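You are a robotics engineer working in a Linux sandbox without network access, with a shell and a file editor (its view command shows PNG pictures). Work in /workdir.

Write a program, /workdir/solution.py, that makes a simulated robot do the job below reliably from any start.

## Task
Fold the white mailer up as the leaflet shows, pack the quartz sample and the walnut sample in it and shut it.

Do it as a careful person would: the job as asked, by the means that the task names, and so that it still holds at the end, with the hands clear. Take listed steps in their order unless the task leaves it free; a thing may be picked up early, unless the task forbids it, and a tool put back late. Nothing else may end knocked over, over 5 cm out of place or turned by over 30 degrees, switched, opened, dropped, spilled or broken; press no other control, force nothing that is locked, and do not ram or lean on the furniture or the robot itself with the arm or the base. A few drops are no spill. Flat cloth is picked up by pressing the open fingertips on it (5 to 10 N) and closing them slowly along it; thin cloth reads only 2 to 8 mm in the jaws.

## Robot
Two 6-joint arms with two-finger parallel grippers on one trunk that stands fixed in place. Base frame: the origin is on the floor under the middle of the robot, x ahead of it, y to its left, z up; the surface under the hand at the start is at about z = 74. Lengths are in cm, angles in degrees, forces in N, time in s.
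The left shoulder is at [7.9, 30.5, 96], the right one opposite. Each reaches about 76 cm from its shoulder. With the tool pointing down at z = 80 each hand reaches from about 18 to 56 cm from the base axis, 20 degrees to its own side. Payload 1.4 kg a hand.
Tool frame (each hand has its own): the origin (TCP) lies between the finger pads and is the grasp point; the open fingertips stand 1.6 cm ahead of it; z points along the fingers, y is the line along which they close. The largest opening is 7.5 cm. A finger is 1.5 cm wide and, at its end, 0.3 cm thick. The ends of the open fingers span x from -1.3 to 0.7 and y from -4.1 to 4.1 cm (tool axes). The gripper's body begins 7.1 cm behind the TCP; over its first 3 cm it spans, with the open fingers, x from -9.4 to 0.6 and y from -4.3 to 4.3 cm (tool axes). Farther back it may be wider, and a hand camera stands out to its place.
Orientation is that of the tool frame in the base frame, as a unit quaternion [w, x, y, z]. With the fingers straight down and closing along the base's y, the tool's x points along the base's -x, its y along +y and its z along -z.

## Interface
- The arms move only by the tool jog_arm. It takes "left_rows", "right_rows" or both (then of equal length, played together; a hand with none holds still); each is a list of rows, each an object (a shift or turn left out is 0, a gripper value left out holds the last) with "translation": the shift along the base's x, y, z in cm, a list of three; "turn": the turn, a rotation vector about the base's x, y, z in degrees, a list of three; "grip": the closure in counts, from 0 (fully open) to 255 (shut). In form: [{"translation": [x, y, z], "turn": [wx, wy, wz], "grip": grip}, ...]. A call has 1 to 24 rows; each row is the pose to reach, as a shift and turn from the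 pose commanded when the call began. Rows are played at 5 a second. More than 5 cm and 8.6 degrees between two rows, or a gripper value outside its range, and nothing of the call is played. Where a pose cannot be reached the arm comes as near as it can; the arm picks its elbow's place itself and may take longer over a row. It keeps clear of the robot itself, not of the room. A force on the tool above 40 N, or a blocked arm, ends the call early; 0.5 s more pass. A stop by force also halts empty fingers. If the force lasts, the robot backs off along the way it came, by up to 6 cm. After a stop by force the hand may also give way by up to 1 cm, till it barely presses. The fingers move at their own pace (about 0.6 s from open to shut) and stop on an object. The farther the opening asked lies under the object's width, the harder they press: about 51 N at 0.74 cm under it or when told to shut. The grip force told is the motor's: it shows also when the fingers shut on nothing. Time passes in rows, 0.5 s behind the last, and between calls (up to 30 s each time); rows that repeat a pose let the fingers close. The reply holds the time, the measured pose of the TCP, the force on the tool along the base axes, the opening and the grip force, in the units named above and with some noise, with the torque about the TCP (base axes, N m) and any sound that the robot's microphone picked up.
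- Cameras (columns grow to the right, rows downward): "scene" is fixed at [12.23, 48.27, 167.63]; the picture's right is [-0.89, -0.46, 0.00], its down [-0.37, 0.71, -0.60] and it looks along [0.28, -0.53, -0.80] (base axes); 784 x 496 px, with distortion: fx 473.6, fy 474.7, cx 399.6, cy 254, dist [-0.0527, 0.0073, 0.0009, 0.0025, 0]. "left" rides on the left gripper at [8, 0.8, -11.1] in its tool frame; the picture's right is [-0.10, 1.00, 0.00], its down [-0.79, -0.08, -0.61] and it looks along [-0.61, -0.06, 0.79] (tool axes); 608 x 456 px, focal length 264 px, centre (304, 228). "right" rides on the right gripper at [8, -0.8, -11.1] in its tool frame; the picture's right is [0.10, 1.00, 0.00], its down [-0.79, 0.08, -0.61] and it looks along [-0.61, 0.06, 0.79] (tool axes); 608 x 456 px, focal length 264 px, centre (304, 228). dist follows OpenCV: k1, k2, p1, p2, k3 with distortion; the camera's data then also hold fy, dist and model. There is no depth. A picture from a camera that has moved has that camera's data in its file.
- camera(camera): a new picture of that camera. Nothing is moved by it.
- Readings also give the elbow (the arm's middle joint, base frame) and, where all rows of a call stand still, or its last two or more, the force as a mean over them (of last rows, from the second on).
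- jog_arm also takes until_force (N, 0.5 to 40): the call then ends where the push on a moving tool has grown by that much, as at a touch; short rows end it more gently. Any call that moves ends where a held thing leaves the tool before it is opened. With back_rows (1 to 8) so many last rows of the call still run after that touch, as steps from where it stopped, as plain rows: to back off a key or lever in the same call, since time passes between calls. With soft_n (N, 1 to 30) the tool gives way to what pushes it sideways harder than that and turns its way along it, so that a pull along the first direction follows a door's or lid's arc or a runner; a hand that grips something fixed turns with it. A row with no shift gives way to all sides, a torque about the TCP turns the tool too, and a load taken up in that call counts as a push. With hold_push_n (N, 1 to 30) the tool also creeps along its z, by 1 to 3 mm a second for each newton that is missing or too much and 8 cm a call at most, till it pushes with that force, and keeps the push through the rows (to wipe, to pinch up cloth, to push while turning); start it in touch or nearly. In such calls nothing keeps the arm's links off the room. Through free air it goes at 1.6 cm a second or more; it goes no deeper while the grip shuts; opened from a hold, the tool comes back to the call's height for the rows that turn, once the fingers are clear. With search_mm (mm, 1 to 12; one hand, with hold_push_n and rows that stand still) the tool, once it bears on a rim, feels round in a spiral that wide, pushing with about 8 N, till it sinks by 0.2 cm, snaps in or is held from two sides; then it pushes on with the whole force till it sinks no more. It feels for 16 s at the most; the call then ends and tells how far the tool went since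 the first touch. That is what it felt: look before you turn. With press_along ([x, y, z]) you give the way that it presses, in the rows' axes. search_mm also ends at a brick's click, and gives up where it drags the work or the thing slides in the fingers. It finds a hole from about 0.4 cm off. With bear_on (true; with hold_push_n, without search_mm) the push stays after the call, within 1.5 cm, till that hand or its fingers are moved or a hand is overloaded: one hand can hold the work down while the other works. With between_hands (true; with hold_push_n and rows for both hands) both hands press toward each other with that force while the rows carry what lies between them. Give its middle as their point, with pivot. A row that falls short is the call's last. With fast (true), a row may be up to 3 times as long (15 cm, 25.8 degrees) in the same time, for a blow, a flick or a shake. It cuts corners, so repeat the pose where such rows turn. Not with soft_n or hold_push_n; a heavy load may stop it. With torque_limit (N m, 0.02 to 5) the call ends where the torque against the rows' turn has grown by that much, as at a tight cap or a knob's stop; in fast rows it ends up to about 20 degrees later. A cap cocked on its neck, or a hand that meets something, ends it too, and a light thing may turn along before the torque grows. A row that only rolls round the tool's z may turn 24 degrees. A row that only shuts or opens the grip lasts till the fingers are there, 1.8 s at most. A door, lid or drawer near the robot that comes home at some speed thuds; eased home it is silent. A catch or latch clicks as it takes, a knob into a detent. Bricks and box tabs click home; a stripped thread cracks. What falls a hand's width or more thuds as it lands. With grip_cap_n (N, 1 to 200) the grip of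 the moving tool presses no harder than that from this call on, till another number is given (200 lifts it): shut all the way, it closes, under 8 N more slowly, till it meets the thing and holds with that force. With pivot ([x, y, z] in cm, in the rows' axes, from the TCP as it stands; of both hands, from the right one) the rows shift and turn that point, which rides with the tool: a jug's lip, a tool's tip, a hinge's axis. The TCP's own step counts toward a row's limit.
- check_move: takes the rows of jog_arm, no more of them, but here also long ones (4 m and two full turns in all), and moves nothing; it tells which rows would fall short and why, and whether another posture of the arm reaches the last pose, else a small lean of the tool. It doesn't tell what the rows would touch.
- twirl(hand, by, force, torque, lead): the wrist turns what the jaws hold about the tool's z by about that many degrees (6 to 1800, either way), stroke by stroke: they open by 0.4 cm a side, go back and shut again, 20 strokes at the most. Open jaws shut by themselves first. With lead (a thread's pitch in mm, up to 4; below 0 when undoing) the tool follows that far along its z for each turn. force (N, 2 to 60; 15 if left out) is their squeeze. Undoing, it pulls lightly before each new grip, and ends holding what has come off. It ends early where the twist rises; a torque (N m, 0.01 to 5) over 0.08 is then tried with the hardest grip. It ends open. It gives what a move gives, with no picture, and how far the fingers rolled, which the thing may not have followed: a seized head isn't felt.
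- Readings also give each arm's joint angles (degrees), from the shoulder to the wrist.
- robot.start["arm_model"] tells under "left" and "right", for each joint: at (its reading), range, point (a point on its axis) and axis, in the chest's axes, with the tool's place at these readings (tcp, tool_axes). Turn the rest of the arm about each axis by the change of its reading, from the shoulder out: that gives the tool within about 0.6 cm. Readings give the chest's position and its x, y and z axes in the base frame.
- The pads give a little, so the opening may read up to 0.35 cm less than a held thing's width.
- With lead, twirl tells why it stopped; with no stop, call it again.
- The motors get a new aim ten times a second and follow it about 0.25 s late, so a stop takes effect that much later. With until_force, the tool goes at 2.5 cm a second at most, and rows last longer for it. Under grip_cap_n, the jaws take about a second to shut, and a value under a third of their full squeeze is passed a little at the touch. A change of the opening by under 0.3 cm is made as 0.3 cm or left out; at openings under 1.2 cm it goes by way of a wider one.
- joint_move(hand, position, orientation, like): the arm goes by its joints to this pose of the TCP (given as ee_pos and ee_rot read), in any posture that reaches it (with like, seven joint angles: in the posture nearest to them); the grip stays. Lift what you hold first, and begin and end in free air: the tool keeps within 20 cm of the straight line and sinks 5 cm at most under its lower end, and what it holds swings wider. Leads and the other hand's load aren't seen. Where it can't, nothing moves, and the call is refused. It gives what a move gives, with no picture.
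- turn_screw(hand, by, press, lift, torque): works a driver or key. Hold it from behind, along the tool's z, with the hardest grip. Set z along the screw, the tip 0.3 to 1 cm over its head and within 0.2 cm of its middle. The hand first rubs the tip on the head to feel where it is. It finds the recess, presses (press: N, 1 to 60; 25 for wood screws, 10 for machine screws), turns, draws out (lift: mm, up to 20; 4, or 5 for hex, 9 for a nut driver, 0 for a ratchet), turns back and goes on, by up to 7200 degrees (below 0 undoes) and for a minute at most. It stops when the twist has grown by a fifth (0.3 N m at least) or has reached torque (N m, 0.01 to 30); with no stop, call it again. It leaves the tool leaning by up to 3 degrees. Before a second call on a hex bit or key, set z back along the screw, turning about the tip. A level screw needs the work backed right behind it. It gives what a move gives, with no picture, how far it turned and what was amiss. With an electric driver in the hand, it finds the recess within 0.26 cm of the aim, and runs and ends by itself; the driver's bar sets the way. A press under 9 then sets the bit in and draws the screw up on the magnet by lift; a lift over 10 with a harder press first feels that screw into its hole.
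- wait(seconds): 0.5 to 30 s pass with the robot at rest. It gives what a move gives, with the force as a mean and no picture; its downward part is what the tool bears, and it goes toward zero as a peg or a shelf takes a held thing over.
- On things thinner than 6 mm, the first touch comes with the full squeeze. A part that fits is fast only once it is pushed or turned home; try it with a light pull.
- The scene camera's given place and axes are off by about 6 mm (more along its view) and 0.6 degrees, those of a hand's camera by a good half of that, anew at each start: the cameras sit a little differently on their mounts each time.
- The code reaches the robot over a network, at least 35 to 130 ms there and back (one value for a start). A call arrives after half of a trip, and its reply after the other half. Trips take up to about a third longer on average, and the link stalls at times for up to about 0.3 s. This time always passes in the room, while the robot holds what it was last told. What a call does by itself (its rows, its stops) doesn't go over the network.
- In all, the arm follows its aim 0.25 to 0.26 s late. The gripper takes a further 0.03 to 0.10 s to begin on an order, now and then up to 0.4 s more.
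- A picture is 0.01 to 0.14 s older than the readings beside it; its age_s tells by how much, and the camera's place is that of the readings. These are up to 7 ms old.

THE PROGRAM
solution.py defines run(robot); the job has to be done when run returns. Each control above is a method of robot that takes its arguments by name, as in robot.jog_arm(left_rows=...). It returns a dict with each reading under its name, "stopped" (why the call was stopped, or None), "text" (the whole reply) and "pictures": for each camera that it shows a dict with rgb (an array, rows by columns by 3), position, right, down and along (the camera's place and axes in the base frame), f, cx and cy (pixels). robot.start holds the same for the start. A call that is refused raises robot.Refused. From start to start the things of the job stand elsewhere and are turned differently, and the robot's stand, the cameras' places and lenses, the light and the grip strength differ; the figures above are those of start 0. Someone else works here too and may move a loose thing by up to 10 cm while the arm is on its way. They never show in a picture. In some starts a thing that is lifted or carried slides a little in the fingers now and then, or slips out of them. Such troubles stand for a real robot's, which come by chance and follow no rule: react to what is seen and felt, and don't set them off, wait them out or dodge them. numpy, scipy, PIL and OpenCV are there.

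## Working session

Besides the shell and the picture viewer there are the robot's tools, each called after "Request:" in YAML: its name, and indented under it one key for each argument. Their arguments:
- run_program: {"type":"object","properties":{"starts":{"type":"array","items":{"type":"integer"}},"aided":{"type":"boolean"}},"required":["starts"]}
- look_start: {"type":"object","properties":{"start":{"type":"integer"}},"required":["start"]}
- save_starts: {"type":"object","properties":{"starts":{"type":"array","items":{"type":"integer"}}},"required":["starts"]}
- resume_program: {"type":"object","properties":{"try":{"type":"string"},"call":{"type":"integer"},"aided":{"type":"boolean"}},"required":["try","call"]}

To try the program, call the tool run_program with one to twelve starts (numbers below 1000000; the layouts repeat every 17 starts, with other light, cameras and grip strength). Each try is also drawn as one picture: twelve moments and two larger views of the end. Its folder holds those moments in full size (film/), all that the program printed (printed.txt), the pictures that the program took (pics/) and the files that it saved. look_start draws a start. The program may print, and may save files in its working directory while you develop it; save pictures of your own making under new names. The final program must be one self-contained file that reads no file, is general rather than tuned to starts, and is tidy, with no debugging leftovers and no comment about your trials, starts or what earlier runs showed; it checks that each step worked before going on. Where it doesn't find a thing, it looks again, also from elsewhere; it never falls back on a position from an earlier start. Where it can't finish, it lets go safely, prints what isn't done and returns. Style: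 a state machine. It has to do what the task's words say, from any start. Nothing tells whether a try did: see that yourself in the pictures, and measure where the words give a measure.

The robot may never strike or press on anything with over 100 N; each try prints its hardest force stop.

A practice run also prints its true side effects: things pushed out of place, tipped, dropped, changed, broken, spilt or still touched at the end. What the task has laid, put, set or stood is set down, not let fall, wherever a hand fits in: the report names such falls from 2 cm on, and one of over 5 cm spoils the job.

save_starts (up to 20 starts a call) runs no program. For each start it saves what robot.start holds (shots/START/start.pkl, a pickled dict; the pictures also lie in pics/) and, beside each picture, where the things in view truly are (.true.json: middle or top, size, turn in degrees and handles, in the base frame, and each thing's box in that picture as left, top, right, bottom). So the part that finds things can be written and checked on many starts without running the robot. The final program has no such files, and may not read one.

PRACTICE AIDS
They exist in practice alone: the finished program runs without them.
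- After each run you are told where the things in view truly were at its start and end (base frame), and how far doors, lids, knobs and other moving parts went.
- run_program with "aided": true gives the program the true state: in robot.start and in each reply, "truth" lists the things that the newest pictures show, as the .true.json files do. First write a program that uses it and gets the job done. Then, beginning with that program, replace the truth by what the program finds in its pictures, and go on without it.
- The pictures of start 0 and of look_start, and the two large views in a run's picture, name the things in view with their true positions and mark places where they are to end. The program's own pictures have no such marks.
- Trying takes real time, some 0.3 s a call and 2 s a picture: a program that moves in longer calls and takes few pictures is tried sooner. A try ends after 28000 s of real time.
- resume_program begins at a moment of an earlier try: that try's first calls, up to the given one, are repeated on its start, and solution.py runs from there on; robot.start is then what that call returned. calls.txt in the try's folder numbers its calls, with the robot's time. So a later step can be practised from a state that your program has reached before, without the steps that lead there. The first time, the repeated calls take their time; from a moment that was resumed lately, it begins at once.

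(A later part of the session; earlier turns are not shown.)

```bash
cd /workdir && cat src/10_geo.py src/20_arm.py src/30_mailer.py
```

```text
import itertools
import math

import cv2
import numpy as np

# ------------------------------------------------------------------ geometry
# Poses are 4 x 4 matrices; lengths are in cm, angles in degrees.

BENCH = 74.0
X, Y, Z = np.eye(3)


def unit(v):
    v = np.asarray(v, float)
    return v / np.linalg.norm(v)


def cos_sin(angle):
    return math.cos(math.radians(angle)), math.sin(math.radians(angle))


def heading(angle):
    return np.array([*cos_sin(angle), 0.0])


def wrap(angle):
    return (angle + 180) % 360 - 180


def rotation(vector):
    return cv2.Rodrigues(np.radians(np.asarray(vector, float)))[0]


def rotation_vector(matrix):
    return np.degrees(cv2.Rodrigues(np.ascontiguousarray(matrix[:3, :3]))[0].ravel())


def pose(place=(0, 0, 0), axes=None):
    result = np.eye(4)
    result[:3, 3] = place
    if axes is not None:
        result[:3, :3] = axes
    return result


def shifted(six):
    """The pose of a shift (first three numbers) and a rotation vector (last three)."""
    return pose(six[:3], rotation(six[3:]))


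def turned(axis, point, angle):
    axes = rotation(np.asarray(axis, float) * angle)
    return pose(point - axes @ point, axes)


def inverse(frame):
    return pose(-frame[:3, :3].T @ frame[:3, 3], frame[:3, :3].T)


def carry(frame, points):
    return np.asarray(points, float) @ frame[:3, :3].T + frame[:3, 3]


def axes_from(z, x):
    z = unit(z)
    x = unit(np.asarray(x, float) - z * np.dot(x, z))
    return np.column_stack([x, np.cross(z, x), z])


def apart(a, b):
    """Distance and angle between two poses."""
    return np.linalg.norm(a[:3, 3] - b[:3, 3]), np.linalg.norm(rotation_vector(b[:3, :3] @ a[:3, :3].T))


def between(a, b, share):
    turn = rotation_vector(b[:3, :3] @ a[:3, :3].T)
    return pose(a[:3, 3] + share * (b[:3, 3] - a[:3, 3]), rotation(share * turn) @ a[:3, :3])


def twist(axis, point):
    """The motion of one degree about an axis, as velocity at the origin and spin."""
    return np.radians(np.concatenate([np.cross(point, axis), axis]))


def free_twists(frame):
    """The motions of one cm along, and one degree about, each axis of a frame."""
    axes = frame[:3, :3].T
    return [np.concatenate([a, np.zeros(3)]) for a in axes] + [twist(a, frame[:3, 3]) for a in axes]


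# ------------------------------------------------------------------ the arms

HANDS = ('left', 'right')
SHOULDER = {'left': np.array([6.0, 30.0, 96.0]), 'right': np.array([6.0, -30.0, 96.0])}
LINKS = np.array([(0, 0, 0), (2.0, 0, 0), (0, 0, 26.4), (0, 0, 25.23), (0, 0, 7.4), (0, 0, 0)])
JOINT_AXES = (Z, Y, Y, Y, -X, Z)
WRIST = np.array([-4.45, 0.0, -16.6])
JOINT_LOW = np.array([-148, -88, 10, -74.2, -88, -118])
JOINT_HIGH = np.array([148, 118, 161, 101.8, 88, 118])
TIP = np.array([0, 0, 1.6])


def link_frames(hand, joints):
    """The frame of each link, and last that of the tool."""
    frames = [pose(SHOULDER[hand])]
    for link, axis, angle in zip(LINKS, JOINT_AXES, joints):
        frames.append(frames[-1] @ pose(link, rotation(axis * angle)))
    return frames[1:] + [frames[-1] @ pose(-WRIST)]


def joint_twists(frames):
    return [twist(f[:3, :3] @ axis, f[:3, 3]) for f, axis in zip(frames, JOINT_AXES)]


def solve_joints(hand, tool):
    """The joint angles for a pose of the tool; the elbow is straight where that is too far."""
    wrist = carry(tool, WRIST) - SHOULDER[hand]
    yaw = math.atan2(wrist[1], wrist[0])
    axes = rotation(-Z * math.degrees(yaw)) @ tool[:3, :3]
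    side = math.asin(max(-1.0, min(1.0, axes[1, 2])))
    pitch = math.atan2(axes[0, 2], axes[2, 2]) % (2 * math.pi)
    across = np.array([math.cos(pitch), 0, -math.sin(pitch)])
    roll = math.atan2(-across @ axes[:, 1], across @ axes[:, 0])
    upper, fore, last = LINKS[2:5, 2]
    out = math.hypot(wrist[0], wrist[1]) - LINKS[1, 0] - last * math.sin(pitch)
    up = wrist[2] - last * math.cos(pitch)
    bend = math.acos(max(-1.0, min(1.0, (out ** 2 + up ** 2 - upper ** 2 - fore ** 2) / (2 * upper * fore))))
    lift = math.atan2(out, up) - math.atan2(fore * math.sin(bend), upper + fore * math.cos(bend))
    return np.degrees([yaw, lift, bend, pitch - lift - bend, side, roll])


def joint_margin(joints):
    return float(min((joints - JOINT_LOW).min(), (JOINT_HIGH - joints).min()))


def make_balls():
    """Balls that together make up an arm: link (6 is the tool), finger's side or 0, middle and radius."""
    finger = [(0, 0.15, 1.15, 0.5), (-0.1, 0.25, 0.3, 0.65), (-1.2, 0.25, 0.1, 0.55), (-0.1, 0.4, -1.0, 0.8),
              (-1.4, 0.4, -1.0, 0.7), (-2.6, 0.4, -1.2, 0.6), (-0.3, 0.6, -2.6, 1.0), (-2.1, 0.6, -2.6, 0.9),
              (-3.9, 0.6, -2.7, 0.9), (-0.6, 1.0, -4.5, 1.3), (-3.2, 1.0, -4.5, 1.3), (-5.8, 1.0, -4.6, 1.2),
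              (-0.6, 1.3, -6.2, 1.4), (-3.0, 1.3, -6.3, 1.4), (-5.5, 1.3, -6.3, 1.4), (-8.0, 1.3, -6.3, 1.4)]
    balls = [(6, side, x, side * y, z, r) for side in (1, -1) for x, y, z, r in finger]
    balls += [(6, 0, x, y, -8.4, 1.6) for x in (-8, -5.6, -3.2, -0.8) for y in (-3, -1, 1, 3)]
    balls += [(6, 0, -4.45, 0, z, 3.2) for z in (-12, -15, -18)]
    balls += [(6, 0, x, 0, -12.5, 1.0) for x in (0, 2, 4, 6)] + [(6, 0, 8.7, 0, -12.3, 2.2)]
    balls += [(3, 0, x, 0, z, 3.5) for x, z in ((-3, 7.4), (-6, 7.4), (0, 3.5), (-4.5, 2.5), (0, 0))]
    balls += [(2, 0, -5.5 + k * 0.8, 0, 4 * k, 4.0) for k in range(6)] + [(1, 0, 0, 0, z, 4.5) for z in range(2, 30, 5)]
    balls = np.array(balls)
    return balls[:, 0].astype(int), balls[:, 1], balls[:, 2:5], balls[:, 5]


BALL_LINK, BALL_SIDE, BALL_MIDDLE, BALL_RADIUS = make_balls()


def arm_balls(hand, joints, opening):
    """The middles of an arm's balls."""
    frames = np.array(link_frames(hand, joints))[BALL_LINK]
    local = BALL_MIDDLE + np.outer(BALL_SIDE, Y) * opening / 2
    return np.einsum('nij,nj->ni', frames[:, :3, :3], local) + frames[:, :3, 3]


# ------------------------------------------------------------------ the mailer
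# Its frame: x to the right, y from the front wall to the lid, z up from the middle of the floor's thickness.

CARD = 0.3
FLOOR_X, FLOOR_Y = 9.85, 5.66
EAR_X, WING_X = 9.49, 8.75
WALL = 6.3
LID = 10.95
SIDES = {1: '+', -1: '-'}


def mirrored(points, sx, sy=1):
    return [(sx * x, sy * y) for x, y in points]


def both_halves(points):
    return points + mirrored(points, -1)[::-1]


class Panel:
    """A panel of the flat blank: the crease that joins it to its parent, its outline and its cut edges."""

    def __init__(self, parent, crease, outward, outline, cuts=()):
        self.parent = parent
        self.crease = np.array([*crease, 0.0])
        self.outward = np.array([*outward, 0.0])
        self.axis = np.cross(self.outward, Z)
        self.outline = np.array([(x, y, 0.0) for x, y in outline])
        self.middle = self.outline.mean(0)
        self.cuts = [np.array([(x, y, 0.0) for x, y in line]) for line in cuts]


def make_panels():
    ear = [(EAR_X, 5.98), (14.4, 5.98), (14.8, 6.4), (14.8, 10.2), (12.25, 11.62), (EAR_X, 11.8)]
    wing = [(WING_X, 12.15), (9.5, 12.2), (10.5, 12.65), (11.5, 13.3), (12.5, 14.4), (14.17, 16.9), (14.17, 20.45),
            (WING_X, 22.35)]
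    tuck = both_halves([(8.3, 22.9), (8.3, 26.32), (7.98, 27.52), (7.1, 28.4), (5.9, 28.72)])
    panels = {
        'floor': Panel(None, (0, 0), (0, 1), both_halves([(FLOOR_X, -FLOOR_Y), (FLOOR_X, FLOOR_Y)]),
                       [mirrored([(9.0, 1.8), (9.0, 4.15)], sx, sy) for sx in SIDES for sy in SIDES]),
        'front': Panel('floor', (0, -FLOOR_Y), (0, -1), both_halves([(9.6, -FLOOR_Y), (9.6, -12.0)]),
                       [mirrored([(1.3, -12.0), (9.4, -12.0)], s) for s in SIDES]),
        'back': Panel('floor', (0, FLOOR_Y), (0, 1), both_halves([(9.6, FLOOR_Y), (9.6, 11.95)])),
        'lid': Panel('back', (0, 11.95), (0, 1), both_halves([(WING_X, 11.95), (WING_X, 22.9)])),
        'tuck': Panel('lid', (0, 22.9), (0, 1), tuck, [tuck]),
    }
    for s, tag in SIDES.items():
        def strip(parent, x0, y0, x1, y1, more=()):
            edges = [[(x0, y0), (x1, y1)], *more]
            return Panel(parent, (s * x0, 0), (s, 0), mirrored([(x0, -y0), (x1, -y1), (x1, y1), (x0, y0)], s),
                         [mirrored(edge, s, sy) for edge in edges for sy in SIDES])

        def flap(parent, x, outline):
            return Panel(parent, (s * x, 0), (s, 0), outline, [outline])
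        panels['front ear' + tag] = flap('front', EAR_X, mirrored(ear, s, -1))
        panels['back ear' + tag] = flap('back', EAR_X, mirrored(ear, s))
        panels['wing' + tag] = flap('lid', WING_X, mirrored(wing, s))
        panels['outer' + tag] = strip('floor', FLOOR_X, 5.84, 16.15, 5.84)
        panels['rim' + tag] = strip('outer' + tag, 16.15, 5.44, 16.82, 5.44)
        panels['inner' + tag] = strip('rim' + tag, 16.82, 5.44, 23.0, 5.12,
                                      ([(23.0, 0), (23.0, 1.6)], [(23.3, 2.3), (23.3, 3.7)]))
    return panels


PANELS = make_panels()
NAMES = list(PANELS)
HINGES = NAMES[1:]


def lineage(name):
    return [] if name is None else [name] + lineage(PANELS[name].parent)


CARRIES = np.array([[hinge in lineage(name) for hinge in HINGES] for name in NAMES], float)


def edge_samples(spacing=0.7):
    """Points on the cut edges and creases: panel, place, way along, way out of the panel, parent across a crease."""
    samples = []
    for index, panel in enumerate(PANELS.values()):
        lines = [(a, b, -1) for cut in panel.cuts for a, b in zip(cut, cut[1:])]
        if panel.parent:
            ends = [p for p in panel.outline if abs((p - panel.crease) @ panel.outward) < 0.01]
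            lines.append((*ends, NAMES.index(panel.parent)))
        for a, b, parent in lines:
            count = max(1, round(np.linalg.norm(b - a) / spacing) - 1)
            along = unit(b - a)
            out = np.cross(along, Z) * np.sign(np.cross(along, Z) @ (a - panel.middle))
            samples += [(index, a + (b - a) * (k + 1) / (count + 1), along, out, parent) for k in range(count)]
    return [np.array(column) for column in zip(*samples)]


EDGE_PANEL, EDGE_POINT, EDGE_ALONG, EDGE_OUT, EDGE_PARENT = edge_samples()


class Mailer:
    """Where the mailer lies and how far each crease is folded."""

    def __init__(self, frame, angles=None):
        self.frame = frame
        self.angles = {**dict.fromkeys(HINGES, 0.0), **(angles or {})}

    @classmethod
    def lying(cls, x, y, yaw, angles=None):
        return cls(pose((x, y, BENCH + CARD / 2), rotation(Z * yaw)), angles)

    @property
    def centre(self):
        return self.frame[:3, 3]

    @property
    def yaw(self):
        return math.degrees(math.atan2(self.frame[1, 0], self.frame[0, 0]))

    def folded(self, angles):
        return Mailer(self.frame, {**self.angles, **angles})

    def frames(self):
        """For each panel the pose that carries it from the flat blank to where it is."""
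        frames = {'floor': self.frame}
        for name in HINGES:
            panel = PANELS[name]
            frames[name] = frames[panel.parent] @ turned(panel.axis, panel.crease, self.angles[name])
        return frames

    def outlines(self):
        return {name: carry(frame, PANELS[name].outline) for name, frame in self.frames().items()}
```

```bash
cd /workdir && cat src/40_see.py src/45_room.py
```

```text
# ------------------------------------------------------------------ seeing the mailer

CAMERAS = ('left', 'right', 'scene')
FINGERTIP = np.array([0.65, 3.85, 0.9])
CALIBRATION_SPREAD = np.array([1.5] * 6 + [0.04, 0.04, 0.06, 0.4, 0.4, 0.4])
SCENE_SPREAD = np.array([0.0] * 6 + [0.6, 0.6, 1.0, 0.6, 0.6, 0.6])
VIEW_SLACK = np.array([0.08, 0.08, 0.08, 0.2, 0.2, 0.2])


class Calibration:
    """For each camera the errors of its arm's six joint readings, and the six of its mount."""

    def __init__(self, errors=None):
        self.errors = np.zeros((3, 12)) if errors is None else errors

    def true_joints(self, hand, read):
        return read + self.errors[CAMERAS.index(hand), :6]

    def read_joints(self, hand, true):
        return true - self.errors[CAMERAS.index(hand), :6]


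class View:
    """A picture, with its camera and how the arms stood."""

    def __init__(self, camera, picture, joints, openings):
        self.camera, self.joints, self.openings = camera, joints, openings
        self.rgb = picture['rgb']
        self.blue = cv2.GaussianBlur(self.rgb[..., 2].astype(np.float32), (0, 0), 0.7)
        self.focal = np.array([picture['f'], picture.get('fy', picture['f'])], float)
        self.middle = np.array([picture['cx'], picture['cy']], float) - 0.5
        self.distortion = picture.get('dist')
        self.frame = pose(picture['position'], axes_from(picture['along'], picture['right']))
        self.mount = self.frame
        if camera in HANDS:
            self.mount = inverse(link_frames(camera, joints[camera])[6]) @ self.frame
        self.slack = np.zeros(6)
        self.twists = np.zeros((18, 6))
        self.clear = None

    def place(self, calibration):
        """Set the camera's pose, and how it would move with each of its errors."""
        carrier = np.eye(4)
        if self.camera in HANDS:
            frames = link_frames(self.camera, calibration.true_joints(self.camera, self.joints[self.camera]))
            carrier, self.twists[:6] = frames[6], joint_twists(frames)
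        mount_error = calibration.errors[CAMERAS.index(self.camera), 6:]
        pivot = pose(FINGERTIP * (1, 0, 1)) if self.camera in HANDS else self.mount
        self.frame = carrier @ pivot @ shifted(mount_error) @ inverse(pivot) @ self.mount @ shifted(self.slack)
        self.twists[6:] = free_twists(carrier @ pivot) + free_twists(self.frame)
        return self

    def mask_arms(self, calibration):
        """Mark the pixels that the arms leave clear."""
        covered = np.zeros(self.blue.shape, np.uint8)
        shell = np.array([unit(p) for p in itertools.product((-1, 0, 1), repeat=3) if any(p)]) * 1.05
        for hand in HANDS:
            middles = arm_balls(hand, calibration.true_joints(hand, self.joints[hand]), self.openings[hand])
            pixels, depth = self.project(middles[:, None] + BALL_RADIUS[:, None, None] * shell)
            for outline in pixels[(depth > 1.5).all(1)]:
                cv2.fillConvexPoly(covered, cv2.convexHull(outline.round().astype(np.int32)), 1)
        covered = cv2.morphologyEx(covered, cv2.MORPH_CLOSE, np.ones((15, 15), np.uint8))
        self.clear = 1 - cv2.dilate(covered, np.ones((7, 7), np.uint8)).astype(np.float32)
        return self

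    def project(self, points):
        local = (points - self.frame[:3, 3]) @ self.frame[:3, :3]
        depth = local[..., 2]
        flat = np.clip(local[..., :2] / np.maximum(depth, 1e-3)[..., None], -8, 8)
        if self.distortion is not None:
            k1, k2, p1, p2, k3 = self.distortion
            x, y = np.moveaxis(np.clip(flat, -1.5, 1.5), -1, 0)
            r2 = x * x + y * y
            k = 1 + r2 * (k1 + r2 * (k2 + r2 * k3))
            flat = np.stack([x * k + 2 * p1 * x * y + p2 * (r2 + 2 * x * x),
                             y * k + p1 * (r2 + 2 * y * y) + 2 * p2 * x * y], -1)
        return flat * self.focal + self.middle, depth

    @staticmethod
    def sample(image, pixels):
        pixels = pixels.astype(np.float32)
        return cv2.remap(image, pixels[..., 0], pixels[..., 1], cv2.INTER_LINEAR)


def mount_shift(views):
    """How far a hand's camera sits off its given place, by where its pictures show the open fingertips."""
    view, image = views[0], np.max([view.blue for view in views], 0)
    rays, tips = [], []
    for side in SIDES:
        tip = FINGERTIP * (1, side, 1)
        local = carry(inverse(view.mount), tip)
        corner = (local[:2] / local[2] * view.focal + view.middle).round().astype(int) - (25, 26)
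        window = image[corner[1]:corner[1] + 62, corner[0]:corner[0] + 50]
        dark, light = np.percentile(window, 5), np.median(window[:8])
        finger = np.clip((light - window) / (light - dark + 1e-6) * 2 - 0.5, 0, 1)
        rows, columns = np.indices(window.shape)
        last_row = np.interp(60, np.cumsum(finger.sum(1)), rows[:, 0] + 0.5)
        end = finger * np.clip(last_row - rows + 0.5, 0, 1)
        pixel = corner + np.array([(end * columns).sum(), (end * rows).sum()]) / (end.sum() + 1e-6)
        ray = view.mount[:3, :3] @ unit([*(pixel - view.middle) / view.focal, 1])
        rays.append(np.eye(3) - np.outer(ray, ray))
        tips.append(rays[-1] @ (tip - view.mount[:3, 3]))
    shift = np.linalg.solve(sum(rays), sum(tips))
    return shift if np.linalg.norm(shift) < 1.5 else np.zeros(3)


def hidden(eye, points, frames, own):
    """Which points lie behind a panel other than the two named for each."""
    covered = np.zeros(len(points), bool)
    for index, name in enumerate(NAMES):
        back = inverse(frames[name])
        start, ends = carry(back, eye), carry(back, points)
        share = start[2] / (start[2] - ends[:, 2] + 1e-9)
        hits = start + share[:, None] * (ends - start)
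        outline = PANELS[name].outline
        out = np.cross(np.roll(outline, -1, 0) - outline, Z)
        out *= (np.sign(((outline - PANELS[name].middle) * out).sum(1)) / np.linalg.norm(out, axis=1))[:, None]
        inside = (hits @ out.T - (outline * out).sum(1)).max(1) < 0.2
        covered |= inside & (share > 0) & (share < 1) & (np.abs(ends[:, 2]) > 0.1) & (own != index).all(1)
    return covered


class Edges:
    """The edges of the mailer that a view should show: white on their inner side."""

    def __init__(self, view, mailer):
        self.view = view
        frames = mailer.frames()
        stack = np.array([frames[name] for name in NAMES])
        axes = stack[EDGE_PANEL, :3, :3]
        points = np.einsum('nij,nj->ni', axes, EDGE_POINT) + stack[EDGE_PANEL, :3, 3]
        along, out = (np.einsum('nij,nj->ni', axes, way) for way in (EDGE_ALONG, EDGE_OUT))
        eye = view.frame[:3, 3]
        sight = (points - eye) / np.linalg.norm(points - eye, axis=1)[:, None]
        across = np.cross(sight, along)
        across /= np.linalg.norm(across, axis=1)[:, None] + 1e-9
        across *= np.sign((across * out).sum(1))[:, None]
        crease = EDGE_PARENT >= 0
        into_parent = np.einsum('nij,nj->ni', stack[EDGE_PARENT, :3, :3], EDGE_OUT)
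        shown = ((across * out).sum(1) > 0.2) & (~crease | ((across * into_parent).sum(1) < -0.05))
        facing = -axes[:, :, 2] * np.sign((axes[:, :, 2] * sight).sum(1))[:, None]
        points = points + CARD / 2 * np.where(crease[:, None], across, facing)
        pixels, depth = view.project(points)
        shown &= (depth > 3) & (view.sample(view.clear, pixels[None])[0] > 0.99)
        shown &= ~hidden(eye, points, frames, np.column_stack([EDGE_PANEL, EDGE_PARENT]))
        self.panel, self.points, self.pixels = EDGE_PANEL[shown], points[shown], pixels[shown]
        tangent = view.project(self.points + 0.01 * along[shown])[0] - self.pixels
        step = (view.project(self.points + 0.01 * across[shown])[0] - self.pixels) / 0.01
        normal = tangent[:, ::-1] * (1, -1) / (np.linalg.norm(tangent, axis=1)[:, None] + 1e-9)
        scale = (normal * step).sum(1)
        self.normal = normal * np.sign(scale)[:, None]
        gradient = across[shown] * np.abs(scale)[:, None]
        self.response = np.hstack([gradient, np.cross(self.points, gradient)])

    def search(self, reach):
        """For each edge point how many pixels off the picture has it, and how sure that is, from 0 to 1."""
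        if not len(self.points):
            return np.zeros(0), np.zeros(0)
        steps = np.arange(-reach - 1.5, reach + 1.6, 0.5)
        pixels = self.pixels[:, None] + self.normal[:, None] * steps[:, None]
        profile = self.view.sample(self.view.blue, pixels)
        clear = self.view.sample(self.view.clear, pixels) > 0.99
        inner, outer = profile[:, :-4], profile[:, 4:]
        drop = (inner - outer) * (clear[:, :-4] & clear[:, 4:])
        contrast = drop / (inner + 10) * np.clip((inner - 60) / 40, 0, 1)
        offsets = steps[2:-2]
        peak = (drop[:, 1:-1] >= drop[:, :-2]) & (drop[:, 1:-1] >= drop[:, 2:])
        sure = np.clip((contrast[:, 1:-1] - 0.04) / 0.15, 0, 1) * peak
        best = (sure * (1 - 0.5 * (offsets[1:-1] / reach) ** 2)).argmax(1)
        rows = np.arange(len(best))
        a, b, c = (drop[rows, best + k] for k in range(3))
        fine = np.clip(0.5 * (a - c) / (a - 2 * b + c - 1e-6), -1, 1)
        return offsets[best + 1] + 0.5 * fine, sure[rows, best]


def fit(views, mailer, calibration, box_spread, hinge_spread=None, reaches=(8, 5, 3, 3), calibrate=False):
    """Move the mailer's model, and if asked the calibration, till its edges lie on those of the pictures."""
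    spread = np.concatenate([box_spread, [(hinge_spread or {}).get(name, 0) for name in HINGES],
                             *(calibrate * s for s in (CALIBRATION_SPREAD, CALIBRATION_SPREAD, SCENE_SPREAD)),
                             np.tile(VIEW_SLACK, len(views))])
    first_camera, first_view = 6 + len(HINGES), 6 + len(HINGES) + 36
    change = np.zeros(len(spread))
    prior, errors = mailer, calibration.errors
    for reach in (*reaches, None):
        angles = {name: prior.angles[name] + d for name, d in zip(HINGES, change[6:])}
        mailer = Mailer(prior.frame @ shifted(change[:6]), angles)
        calibration = Calibration(errors + change[first_camera:first_view].reshape(3, 12))
        for view, slack in zip(views, change[first_view:].reshape(-1, 6)):
            view.slack = slack
            view.place(calibration)
        if reach is None:
            return mailer, calibration
        frames = mailer.frames()
        hinges = np.array([twist(frames[n][:3, :3] @ PANELS[n].axis, carry(frames[n], PANELS[n].crease))
                           for n in HINGES])
        rows, offsets, weights = [], [], []
        for k, view in enumerate(views):
            edges = Edges(view, mailer)
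            offset, sure = edges.search(reach)
            row = np.zeros((len(offset), len(spread)))
            row[:, :6] = edges.response @ np.array(free_twists(mailer.frame)).T
            row[:, 6:first_camera] = (edges.response @ hinges.T) * CARRIES[edges.panel]
            camera = first_camera + 12 * CAMERAS.index(view.camera)
            row[:, camera:camera + 12] = -edges.response @ view.twists[:12].T
            row[:, first_view + 6 * k:first_view + 6 * k + 6] = -edges.response @ view.twists[12:].T
            rows.append(row * spread)
            offsets.append(offset)
            weights.append(sure)
        rows, offsets, weights = np.vstack(rows), np.concatenate(offsets), np.concatenate(weights)
        so_far = change / np.where(spread > 0, spread, 1)
        step = np.zeros(len(spread))
        for scale in reach * np.array([1, 0.5, 0.25, 0.17]):
            weight = weights / (scale ** 2 + (offsets - rows @ step) ** 2) / 4
            step = np.linalg.solve((rows.T * weight) @ rows + np.eye(len(step)), rows.T @ (weight * offsets) - so_far)
        change = change + step * spread


def agreement(views, mailer, panels=NAMES, reach=2):
    """How many edge points of these panels the pictures bear out, and how many they should show."""
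    wanted = [NAMES.index(name) for name in panels]
    found = expected = 0
    for view in views:
        edges = Edges(view, mailer)
        sure = edges.search(reach)[1][np.isin(edges.panel, wanted)]
        found, expected = found + sure.sum(), expected + len(sure)
    return found, expected


# ------------------------------------------------------------------ keeping clear

ROBOT_DECK = (np.array([-20, -45, 81.0]), np.array([15.7, 45, 86.0]))


def slab_distance(points, frame, outline, thickness):
    """About how far points are from a convex slab that lies round the x-y plane of its frame."""
    local = carry(inverse(frame), points)
    out = np.cross(np.roll(outline, -1, 0) - outline, Z)
    out *= (np.sign(((outline - outline.mean(0)) * out).sum(1)) / np.linalg.norm(out, axis=1))[:, None]
    beside = (local @ out.T - (outline * out).sum(1)).max(-1)
    return np.hypot(np.maximum(beside, 0), np.maximum(np.abs(local[..., 2]) - thickness / 2, 0))


class Room:
    """What one arm has to keep clear of: bench, robot, mailer and other slabs."""

    def __init__(self, hand, opening, other_arm, mailer, slabs):
        self.hand, self.opening, self.other_arm = hand, opening, other_arm
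        self.slabs = list(slabs)
        if mailer:
            self.slabs += [(frame, PANELS[name].outline, CARD) for name, frame in mailer.frames().items()]

    def clearance(self, postures, fingers=True):
        """For each set of joint angles the least gap round the arm, with or without its fingers."""
        balls = np.array([arm_balls(self.hand, joints, self.opening) for joints in postures])
        deck = np.linalg.norm(np.maximum(np.maximum(ROBOT_DECK[0] - balls, balls - ROBOT_DECK[1]), 0), axis=-1)
        squares = (balls ** 2).sum(-1)[..., None] + (self.other_arm ** 2).sum(-1) - 2 * balls @ self.other_arm.T
        arm = (np.sqrt(np.maximum(squares, 0)) - BALL_RADIUS).min(-1)
        gaps = [balls[..., 2] - BENCH, deck - 1, arm - 2] + [slab_distance(balls, *slab) for slab in self.slabs]
        return (np.min(gaps, 0) - BALL_RADIUS)[:, fingers | (BALL_SIDE == 0)].min(1)

    def passes(self, a, b, ends, gap):
        """Whether the straight way between two postures is clear; less will do close to the whole way's ends."""
        postures = np.linspace(a, b, int(joint_span(a, b) / 2) + 2)
        needed = np.min([np.minimum(gap, own - 0.3 + np.abs(postures - end).max(1) / 12) for end, own in ends], 0)
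        return bool((self.clearance(postures) >= needed).all())

    def way(self, start, goal, gap=2.0):
        """Postures that lead from start to goal clear of everything, or None."""
        ends = list(zip((start, goal), self.clearance([start, goal])))
        if self.passes(start, goal, ends, gap):
            return [start, goal]
        random = np.random.default_rng(0)
        trees = ([[start]], [[goal]])
        for attempt in range(400):
            tree, other = trees[attempt % 2], trees[1 - attempt % 2]
            branch = tree[random.integers(len(tree))]
            tool = link_frames(self.hand, branch[-1])[6]
            tool[:3, 3] += (Z * random.uniform(0, 1) - tool[:3, 2] * random.uniform(0, 1)) * random.uniform(3, 14)
            stray = random.normal(size=6) * (5, 5, 3, 12, 12, 20) * min(1.0, attempt / 40)
            posture = solve_joints(self.hand, shifted_in_place(tool, stray))
            if joint_margin(posture) < 4 or not self.passes(branch[-1], posture, ends, gap):
                continue
            tree.append(branch + [posture])
            for rest in sorted(other, key=lambda b: joint_span(posture, b[-1]))[:3]:
                if self.passes(posture, rest[-1], ends, gap):
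                    way = tree[-1] + rest[::-1]
                    return self.shortened(way[::-1] if attempt % 2 else way, ends, gap)
        return None

    def shortened(self, way, ends, gap):
        for k in range(len(way) - 2, 0, -1):
            if self.passes(way[k - 1], way[k + 1], ends, gap):
                del way[k]
        return way


def joint_span(a, b):
    return float((np.abs(a - b) * (1.5, 1.5, 1.3, 1, 0.8, 0.5)).max())


def shifted_in_place(tool, six):
    return pose(tool[:3, 3] + six[:3], rotation(six[3:]) @ tool[:3, :3])
```

```bash
cd /workdir && cat src/50_rig.py src/60_job.py src/65_drag.py src/70_walls.py
```

```text
# ------------------------------------------------------------------ moving

SHUT, OPEN = 0.0, 7.5


class Setback(Exception):
    """A step did not go as it should."""


def quaternion_axes(quaternion):
    w, *vector = unit(quaternion)
    size = np.linalg.norm(vector)
    return rotation(np.array(vector) / (size + 1e-12) * math.degrees(2 * math.atan2(size, w)))


class Rig:
    """Moves the hands to true poses, whatever their readings' errors, and takes pictures."""

    def __init__(self, robot):
        self.robot = robot
        self.reply = robot.start
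        self.calibration = Calibration()
        self.command = {hand: self.reading(hand) for hand in HANDS}
        self.lag = {hand: np.zeros(6) for hand in HANDS}
        self.target = {hand: self.tool(hand) for hand in HANDS}
        self.jaws = {hand: OPEN for hand in HANDS}

    def recalibrate(self, calibration):
        self.calibration = calibration
        self.target = {hand: self.tool(hand) for hand in HANDS}

    def reading(self, hand):
        return pose(self.reply[hand + '_ee_pos'], quaternion_axes(self.reply[hand + '_ee_rot']))

    def joints(self, hand):
        return self.calibration.true_joints(hand, solve_joints(hand, self.reading(hand)))

    def tool(self, hand):
        return link_frames(hand, self.joints(hand))[6]

    def opening(self, hand):
        return self.reply[hand + '_opening']

    def force(self, hand):
        return np.array(self.reply[hand + '_contact_force'], float)

    def as_command(self, hand, tool):
        return link_frames(hand, self.calibration.read_joints(hand, solve_joints(hand, tool)) + self.lag[hand])[6]

    def move(self, paths, jaws=None, step=3.0, turn=7.5, rest=0, **options):
        """Take the hands through their lists of poses together; False if that was cut short.

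        jaws gives for a hand its opening, or one for each pose."""
        jaws = jaws or {}
        paths = {hand: [self.target[hand]] for hand in jaws if hand not in paths} | paths
        count = max(map(len, paths.values()))
        paths = {hand: [self.target[hand], *path] + path[-1:] * (count - len(path)) for hand, path in paths.items()}
        widths = {hand: np.broadcast_to(jaws.get(hand, self.jaws[hand]), count) for hand in paths}
        rows = {hand: [] for hand in paths}
        for k in range(count):
            gaps = np.array([apart(path[k], path[k + 1]) for path in paths.values()])
            parts = max(1, math.ceil((gaps / (step, turn)).max() - 1e-3))
            for hand, path in paths.items():
                before = widths[hand][max(k - 1, 0)]
                rows[hand] += [(between(path[k], path[k + 1], share), before + share * (widths[hand][k] - before))
                               for share in np.arange(1, parts + 1) / parts]
        rows = {hand: row + row[-1:] * rest for hand, row in rows.items()}
        total = len(next(iter(rows.values())))
        return all(self.jog({hand: row[k:k + 22] for hand, row in rows.items()}, options) for k in range(0, total, 22))

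    def jog(self, rows, options):
        commands = {hand: [self.as_command(hand, tool) for tool, _ in row] for hand, row in rows.items()}
        lead = max((np.array(apart(self.command[h], commands[h][0])) / (4.9, 8.4)).max() for h in rows)
        arguments = {}
        for hand, row in rows.items():
            start = self.command[hand]
            extra = [between(start, commands[hand][0], k / math.ceil(lead)) for k in range(1, math.ceil(lead))]
            widths = [row[0][1]] * len(extra) + [width for _, width in row]
            arguments[hand + '_rows'] = [
                {'translation': (aim[:3, 3] - start[:3, 3]).tolist(),
                 'turn': rotation_vector(aim[:3, :3] @ start[:3, :3].T).tolist(),
                 'grip': int(round(255 * (1 - width / OPEN)))} for aim, width in zip(extra + commands[hand], widths)]
        self.reply = self.robot.jog_arm(**arguments, **options)
        cut_short = bool(self.reply['stopped']) or any('reach' in key for key in self.reply)
        for hand, row in rows.items():
            self.command[hand], (self.target[hand], self.jaws[hand]) = commands[hand][-1], row[-1]
            if cut_short:
                self.command[hand], self.target[hand] = self.reading(hand), self.tool(hand)
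                self.lag[hand] = np.zeros(6)
        return not cut_short

    def wait(self, seconds):
        self.reply = self.robot.wait(seconds=seconds)

    def look(self, camera):
        picture = self.robot.camera(camera=camera)['pictures'][camera]
        return self.view(camera, picture)

    def view(self, camera, picture):
        view = View(camera, picture, {hand: solve_joints(hand, self.reading(hand)) for hand in HANDS},
                    {hand: self.opening(hand) for hand in HANDS})
        return view.place(self.calibration).mask_arms(self.calibration)


# ------------------------------------------------------------------ the job

SAMPLE = np.array([10.0, 5.0, 1.8])
SAMPLE_OUTLINE = np.array([(5, 2.5, 0), (-5, 2.5, 0), (-5, -2.5, 0), (5, -2.5, 0)], float)
OWN_SIDE = {'left': 1, 'right': -1}
ON_BENCH = np.array([1, 1, 0, 0, 0, 3.0])


def leaning(toward, lean, camera):
    """The tool's axes with its wrist leaning toward one heading and its camera on the side of another."""
    c, s = cos_sin(lean)
    return axes_from(-c * Z - s * heading(toward), heading(camera))


def raised(tool, height):
    return pose(tool[:3, 3] + height * Z, tool[:3, :3])


def withdrawn(tool, distance):
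    return tool @ pose(-distance * Z)


class Stance:
    """Poses of a hand, given in the mailer's frame, mirrored in x if asked, with heights above the bench."""

    def __init__(self, mailer, mirror=1):
        self.origin = np.array([*mailer.centre[:2], BENCH])
        self.axes = np.column_stack([mirror * heading(mailer.yaw), heading(mailer.yaw + 90), Z])

    def point(self, place):
        return self.origin + self.axes @ place

    def local(self, point):
        return self.axes.T @ (point - self.origin)

    def hand(self, tip, lean=(0, 0), camera=180, aside=0.0):
        """The fingertips at tip, the wrist leaning toward +x and +y by lean, the camera on the side of that heading.

        With aside, the point that far from the fingertips' middle, to the left of the camera's side, is at tip."""
        back = self.axes @ [*np.tan(np.radians(lean)), 1]
        axes = axes_from(-back, self.axes @ heading(camera))
        across = -axes[:, 1] * np.linalg.det(self.axes)
        return pose(self.point(tip) - axes @ TIP - aside * across, axes)


def behind(angle, radius, gap=0.45):
    """Where, across a crease and above the bench, a fingertip pushes its flap to this angle."""
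    c, s = cos_sin(angle)
    return radius * c + gap * s, CARD / 2 + radius * s - gap * c


def other(hand):
    return HANDS[1 - HANDS.index(hand)]


class Worker:
    """What is known of the bench, and the motions and looks that all steps share."""

    def __init__(self, robot):
        self.rig = Rig(robot)
        self.mailer = None
        self.edge = None
        self.samples = {}
        self.fixtures = []

    def room(self, hand, mailer=None):
        rig, mate = self.rig, other(hand)
        return Room(hand, rig.opening(hand), arm_balls(mate, rig.joints(mate), rig.opening(mate)),
                    mailer or self.mailer, self.fixtures + [(f, SAMPLE_OUTLINE, SAMPLE[2]) for f in self.samples.values()])

    def merit(self, hand, path, mailer=None):
        """How roomy a list of poses is, for the joints and for all but the fingers."""
        postures = [solve_joints(hand, tool) for tool in path]
        return min(min(map(joint_margin, postures)) / 4, self.room(hand, mailer).clearance(postures, False).min())

    def go(self, hand, tool, opening=None):
        """Bring a hand to a pose by a clear way."""
        rig, room = self.rig, self.room(hand)
        opening = rig.jaws[hand] if opening is None else opening
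        room.opening = max(room.opening, opening)
        goal = solve_joints(hand, tool)
        way = room.way(rig.joints(hand), goal) if joint_margin(goal) > 0 else None
        if way is None:
            raise Setback(f'the {hand} hand finds no clear way')
        path = [link_frames(hand, joints)[6] for a, b in zip(way, way[1:])
                for joints in np.linspace(a, b, int(joint_span(a, b) / 6) + 2)[1:]]
        self.move({hand: path}, {hand: opening}, step=4, rest=1)

    def move(self, paths, jaws=None, **options):
        if not self.rig.move(paths, jaws, **options):
            raise Setback('a move was cut short')

    def park(self, hand):
        side = OWN_SIDE[hand]
        self.go(hand, pose((26, side * 44, 94), leaning(0, 0, 180 + side * 35)))

    def viewpoints(self, hand, target, count=150):
        """Roomy poses from which a hand's camera sees a point past its fingers."""
        random, room, found = np.random.default_rng(1), self.room(hand), []
        for _ in range(count * 6):
            axes = leaning(random.uniform(0, 360), random.uniform(0, 60), random.uniform(0, 360))
            sight = axes @ unit((-0.36, 0, 0.93))
            tool = pose(target - sight * random.uniform(23, 30) - axes @ (8, 0, -11.1), axes)
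            if sight[2] < -0.55 and joint_margin(solve_joints(hand, tool)) > 8:
                found.append(tool)
        gaps = room.clearance([solve_joints(hand, tool) for tool in found[:count]]) if found else []
        return [tool for tool, gap in zip(found, gaps) if gap > 3]

    def calibrate(self):
        """Learn the errors of joints and cameras from pictures of the flat blank."""
        rig, views, errors = self.rig, [], np.zeros((3, 12))
        for hand in HANDS:
            tools = self.viewpoints(hand, carry(self.mailer.frame, (0, 2, 0)))
            postures = np.array([solve_joints(hand, tool) for tool in tools]) * (2, 1, 1, 1, 2, 0.5)
            chosen = [0]
            while len(chosen) < 7:
                chosen.append(int(np.linalg.norm(postures[:, None] - postures[chosen], axis=2).min(1).argmax()))
            for index in sorted(chosen[1:], key=lambda k: postures[k, 5]):
                self.go(hand, tools[index], OPEN)
                views.append(rig.look(hand))
            errors[CAMERAS.index(hand), 6:9] = mount_shift(views[-6:])
            self.park(hand)
        views.append(rig.look('scene'))
        for view in views:
            view.place(Calibration(errors)).mask_arms(Calibration(errors))
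        mailer, calibration = fit(views, self.mailer, Calibration(errors), ON_BENCH, None, (30, 20, 12, 8, 5, 3, 2), True)
        found, expected = agreement(views, mailer)
        if found < 0.8 * expected:
            raise Setback('the pictures of the blank do not agree')
        self.mailer = mailer
        rig.recalibrate(calibration)

    def observe(self, expected=None, spread=None, box=ON_BENCH, reaches=(16, 10, 6, 4, 3, 2)):
        guess = self.mailer.folded(expected or {})
        views = [self.rig.look(camera) for camera in CAMERAS]
        spread = {**dict.fromkeys(HINGES, 1.0), **dict.fromkeys(expected or {}, 8.0), **(spread or {})}
        self.mailer, _ = fit(views, guess, self.rig.calibration, box, spread, reaches)
        self.views = views
        self.trace('seen')


def on_card(mailer, point, margin=1.5):
    """Whether a point lies well inside the flat blank."""
    ring = point + margin * np.array([heading(k * 60) for k in range(6)])
    return all(min(slab_distance(p, mailer.frame, panel.outline, 5) for panel in PANELS.values()) < 0.15 for p in ring)


class Dragger(Worker):
    """Slides the flat blank about under two fingertips."""

    def drag(self, goal):
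        for _ in range(6):
            shift, turn = goal.centre - self.mailer.centre, wrap(goal.yaw - self.mailer.yaw)
            if abs(shift[0]) < 1 and abs(shift[1]) < 2.5 and abs(turn) < 4:
                return
            share = min(1.0, 60 / max(abs(turn), 1))
            self.stroke(shift, turn * share)
        raise Setback('the blank will not slide into place')

    def stroke(self, shift, turn):
        start = self.mailer

        def lying(share):
            return Mailer.lying(*(start.centre + share * shift)[:2], start.yaw + share * turn)

        def course(hand, point, lean):
            path = []
            for share in np.linspace(0, 1, 5):
                tip = carry(lying(share).frame @ inverse(start.frame), point)
                toward = math.degrees(math.atan2(*(SHOULDER[hand] - tip)[1::-1]))
                axes = leaning(toward - 40 * OWN_SIDE[hand], lean, toward)
                path.append(pose((*tip[:2], BENCH - 0.1) - axes @ TIP, axes))
            return path

        plans = []
        for dx, dy in sorted(itertools.product((0, -5, 4, -9), (0, -5, 5, -10, 10)), key=lambda d: math.hypot(*d)):
            plan = {}
            for hand in HANDS:
                point = start.centre + (dx, dy, 0) + 9 * OWN_SIDE[hand] * heading(90 - turn / 2)
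                paths = [course(hand, point, lean) for lean in (15, 28, 40)]
                if on_card(start, point) and min(carry(tool, TIP)[0] for tool in paths[0]) > self.edge + 1.5:
                    plan[hand] = max(((min(2.0, self.merit(hand, path)), path) for path in paths), key=lambda p: p[0])
            if len(plan) == 2:
                plans.append((min(merit for merit, _ in plan.values()), {h: path for h, (_, path) in plan.items()}))
                if plans[-1][0] >= 2:
                    break
        if not plans:
            raise Setback('the blank is out of reach')
        paths = max(plans, key=lambda p: p[0])[1]
        for hand in HANDS:
            self.go(hand, raised(paths[hand][0], 3), SHUT)
        self.move({hand: [raised(path[0], 0.8), path[0], path[0]] for hand, path in paths.items()}, step=1)
        self.move({hand: path[1:] + [raised(path[-1], h) for h in (0, 0.1, 0.2, 0.3, 0.4, 0.6, 3)]
                   for hand, path in paths.items()}, step=1.2)
        self.mailer = lying(1)
        self.move({hand: [withdrawn(raised(path[-1], 8), 6)] for hand, path in paths.items()})
        self.observe(box=2 * ON_BENCH, reaches=(40, 25, 15, 8, 5, 3, 2))


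class WallFolder(Worker):
    """Raises the back and front walls while a side flap points at the robot."""

    def crosswise(self):
        """The stance with x away from the robot, the hand on the lid's side and the one on the front's."""
        lid_left = abs(wrap(self.mailer.yaw)) < 90
        return (Stance(self.mailer, 1), 'left', 'right') if lid_left else (Stance(self.mailer, -1), 'right', 'left')

    def slip_under(self, presser, pusher, side, rim):
        """Tip the blank over the bench's edge, and set a fingertip under the flap that ends at y = side * rim."""
        at, _, _ = self.crosswise()
        pivot = at.local((self.edge, self.mailer.centre[1], BENCH))[0]

        def scoop(inside, height=0.75):
            return at.hand((3, side * (rim - inside), height), (0, side * 57))
        self.go(pusher, scoop(-3, 2), SHUT)
        presses = [[at.hand((pivot - 4, y, z), (lean, tilt), camera) for z in (3, -0.7)]
                   for lean in (15, 28, 40) for y in (0, -3) for tilt in (0, -12, 12) for camera in (90, -90)]
        above, down = max(presses, key=lambda path: min(2.5, self.merit(presser, path)))
        self.go(presser, above, SHUT)
        self.move({presser: [down], pusher: [scoop(-2)]}, step=0.8, rest=2)
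        self.trace('tipped')
        self.move({pusher: [scoop(2.2)]}, step=1)
        self.move({presser: [above], pusher: [scoop(2.2, 1.2)]}, step=0.8)
        self.trace('under')

    def hold_floor(self, hand, holds):
        """Press the floor to the bench; holds are functions that give a pose for each height."""
        hold = max(holds, key=lambda h: min(2.5, self.merit(hand, [h(0.3)])))
        self.go(hand, hold(2.5), SHUT)
        self.move({hand: [hold(-0.9)]}, step=0.8, rest=1)
        return hold

    def raise_back(self):
        at, pusher, holder = self.crosswise()
        self.slip_under(holder, pusher, 1, 28.7)
        hold = self.hold_floor(holder, [lambda z: at.hand((0, -3.5, z), (0, -48))])
        self.trace('held')

        def push(angle, radius, lean):
            y, z = behind(angle, radius)
            return at.hand((0, FLOOR_Y + y, z), (0, lean))
        self.move({pusher: [at.hand((x, y, z), (0, 57)) for x, y, z in ((3, 26, 5), (2, 23.5, 7), (1, 18, 5), (0, 12, 3))]},
                  step=2)
        self.trace('in')
        self.move({pusher: [push(angle, 4.8, lean) for angle, lean in ((50, 57), (75, 52), (100, 45), (120, 35), (138, 25))]},
                  step=1)
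        self.trace('138')
        self.move({holder: [hold(1), at.hand((0, -20, 2), (0, -55))]})
        self.trace('alone')
        self.move({pusher: [push(148, 4.8, 18), push(160, 4.8, 10)]}, step=0.6)
        self.rig.wait(8)
        self.trace('creased')
        self.move({pusher: [push(angle, 4.8, lean) for angle, lean in ((140, 22), (120, 35), (100, 45), (70, 50))]}, step=1.2)
        self.observe({'back': 93})

    def raise_front(self):
        at, holder, pusher = self.crosswise()
        self.slip_under(holder, pusher, -1, 12.0)
        self.hold_floor(holder, [lambda z, x=x, lean=lean, camera=camera: at.hand((x, 1.5, z), (lean, -8), camera)
                                 for x in (-4, -6) for lean in (-30, -20, -10, 0) for camera in (180, 0)])
        self.trace('held')

        def push(angle, lean, x=3):
            y, z = behind(angle, 4.6)
            return at.hand((x, -FLOOR_Y - y, z), (0, -lean))
        sweep = [push(angle, lean) for angle, lean in ((25, 57), (50, 55), (75, 52), (100, 45), (120, 40), (140, 35), (160, 30))]
        self.move({pusher: sweep}, step=1)
        self.rig.wait(8)
        self.trace('creased')
        self.move({pusher: sweep[:1:-1]}, step=1.2)
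        self.move({holder: [shifted_in_place(self.rig.target[holder], np.array([0, 0, 3, 0, 0, 0]))]})
        self.observe({'front': 90})
```

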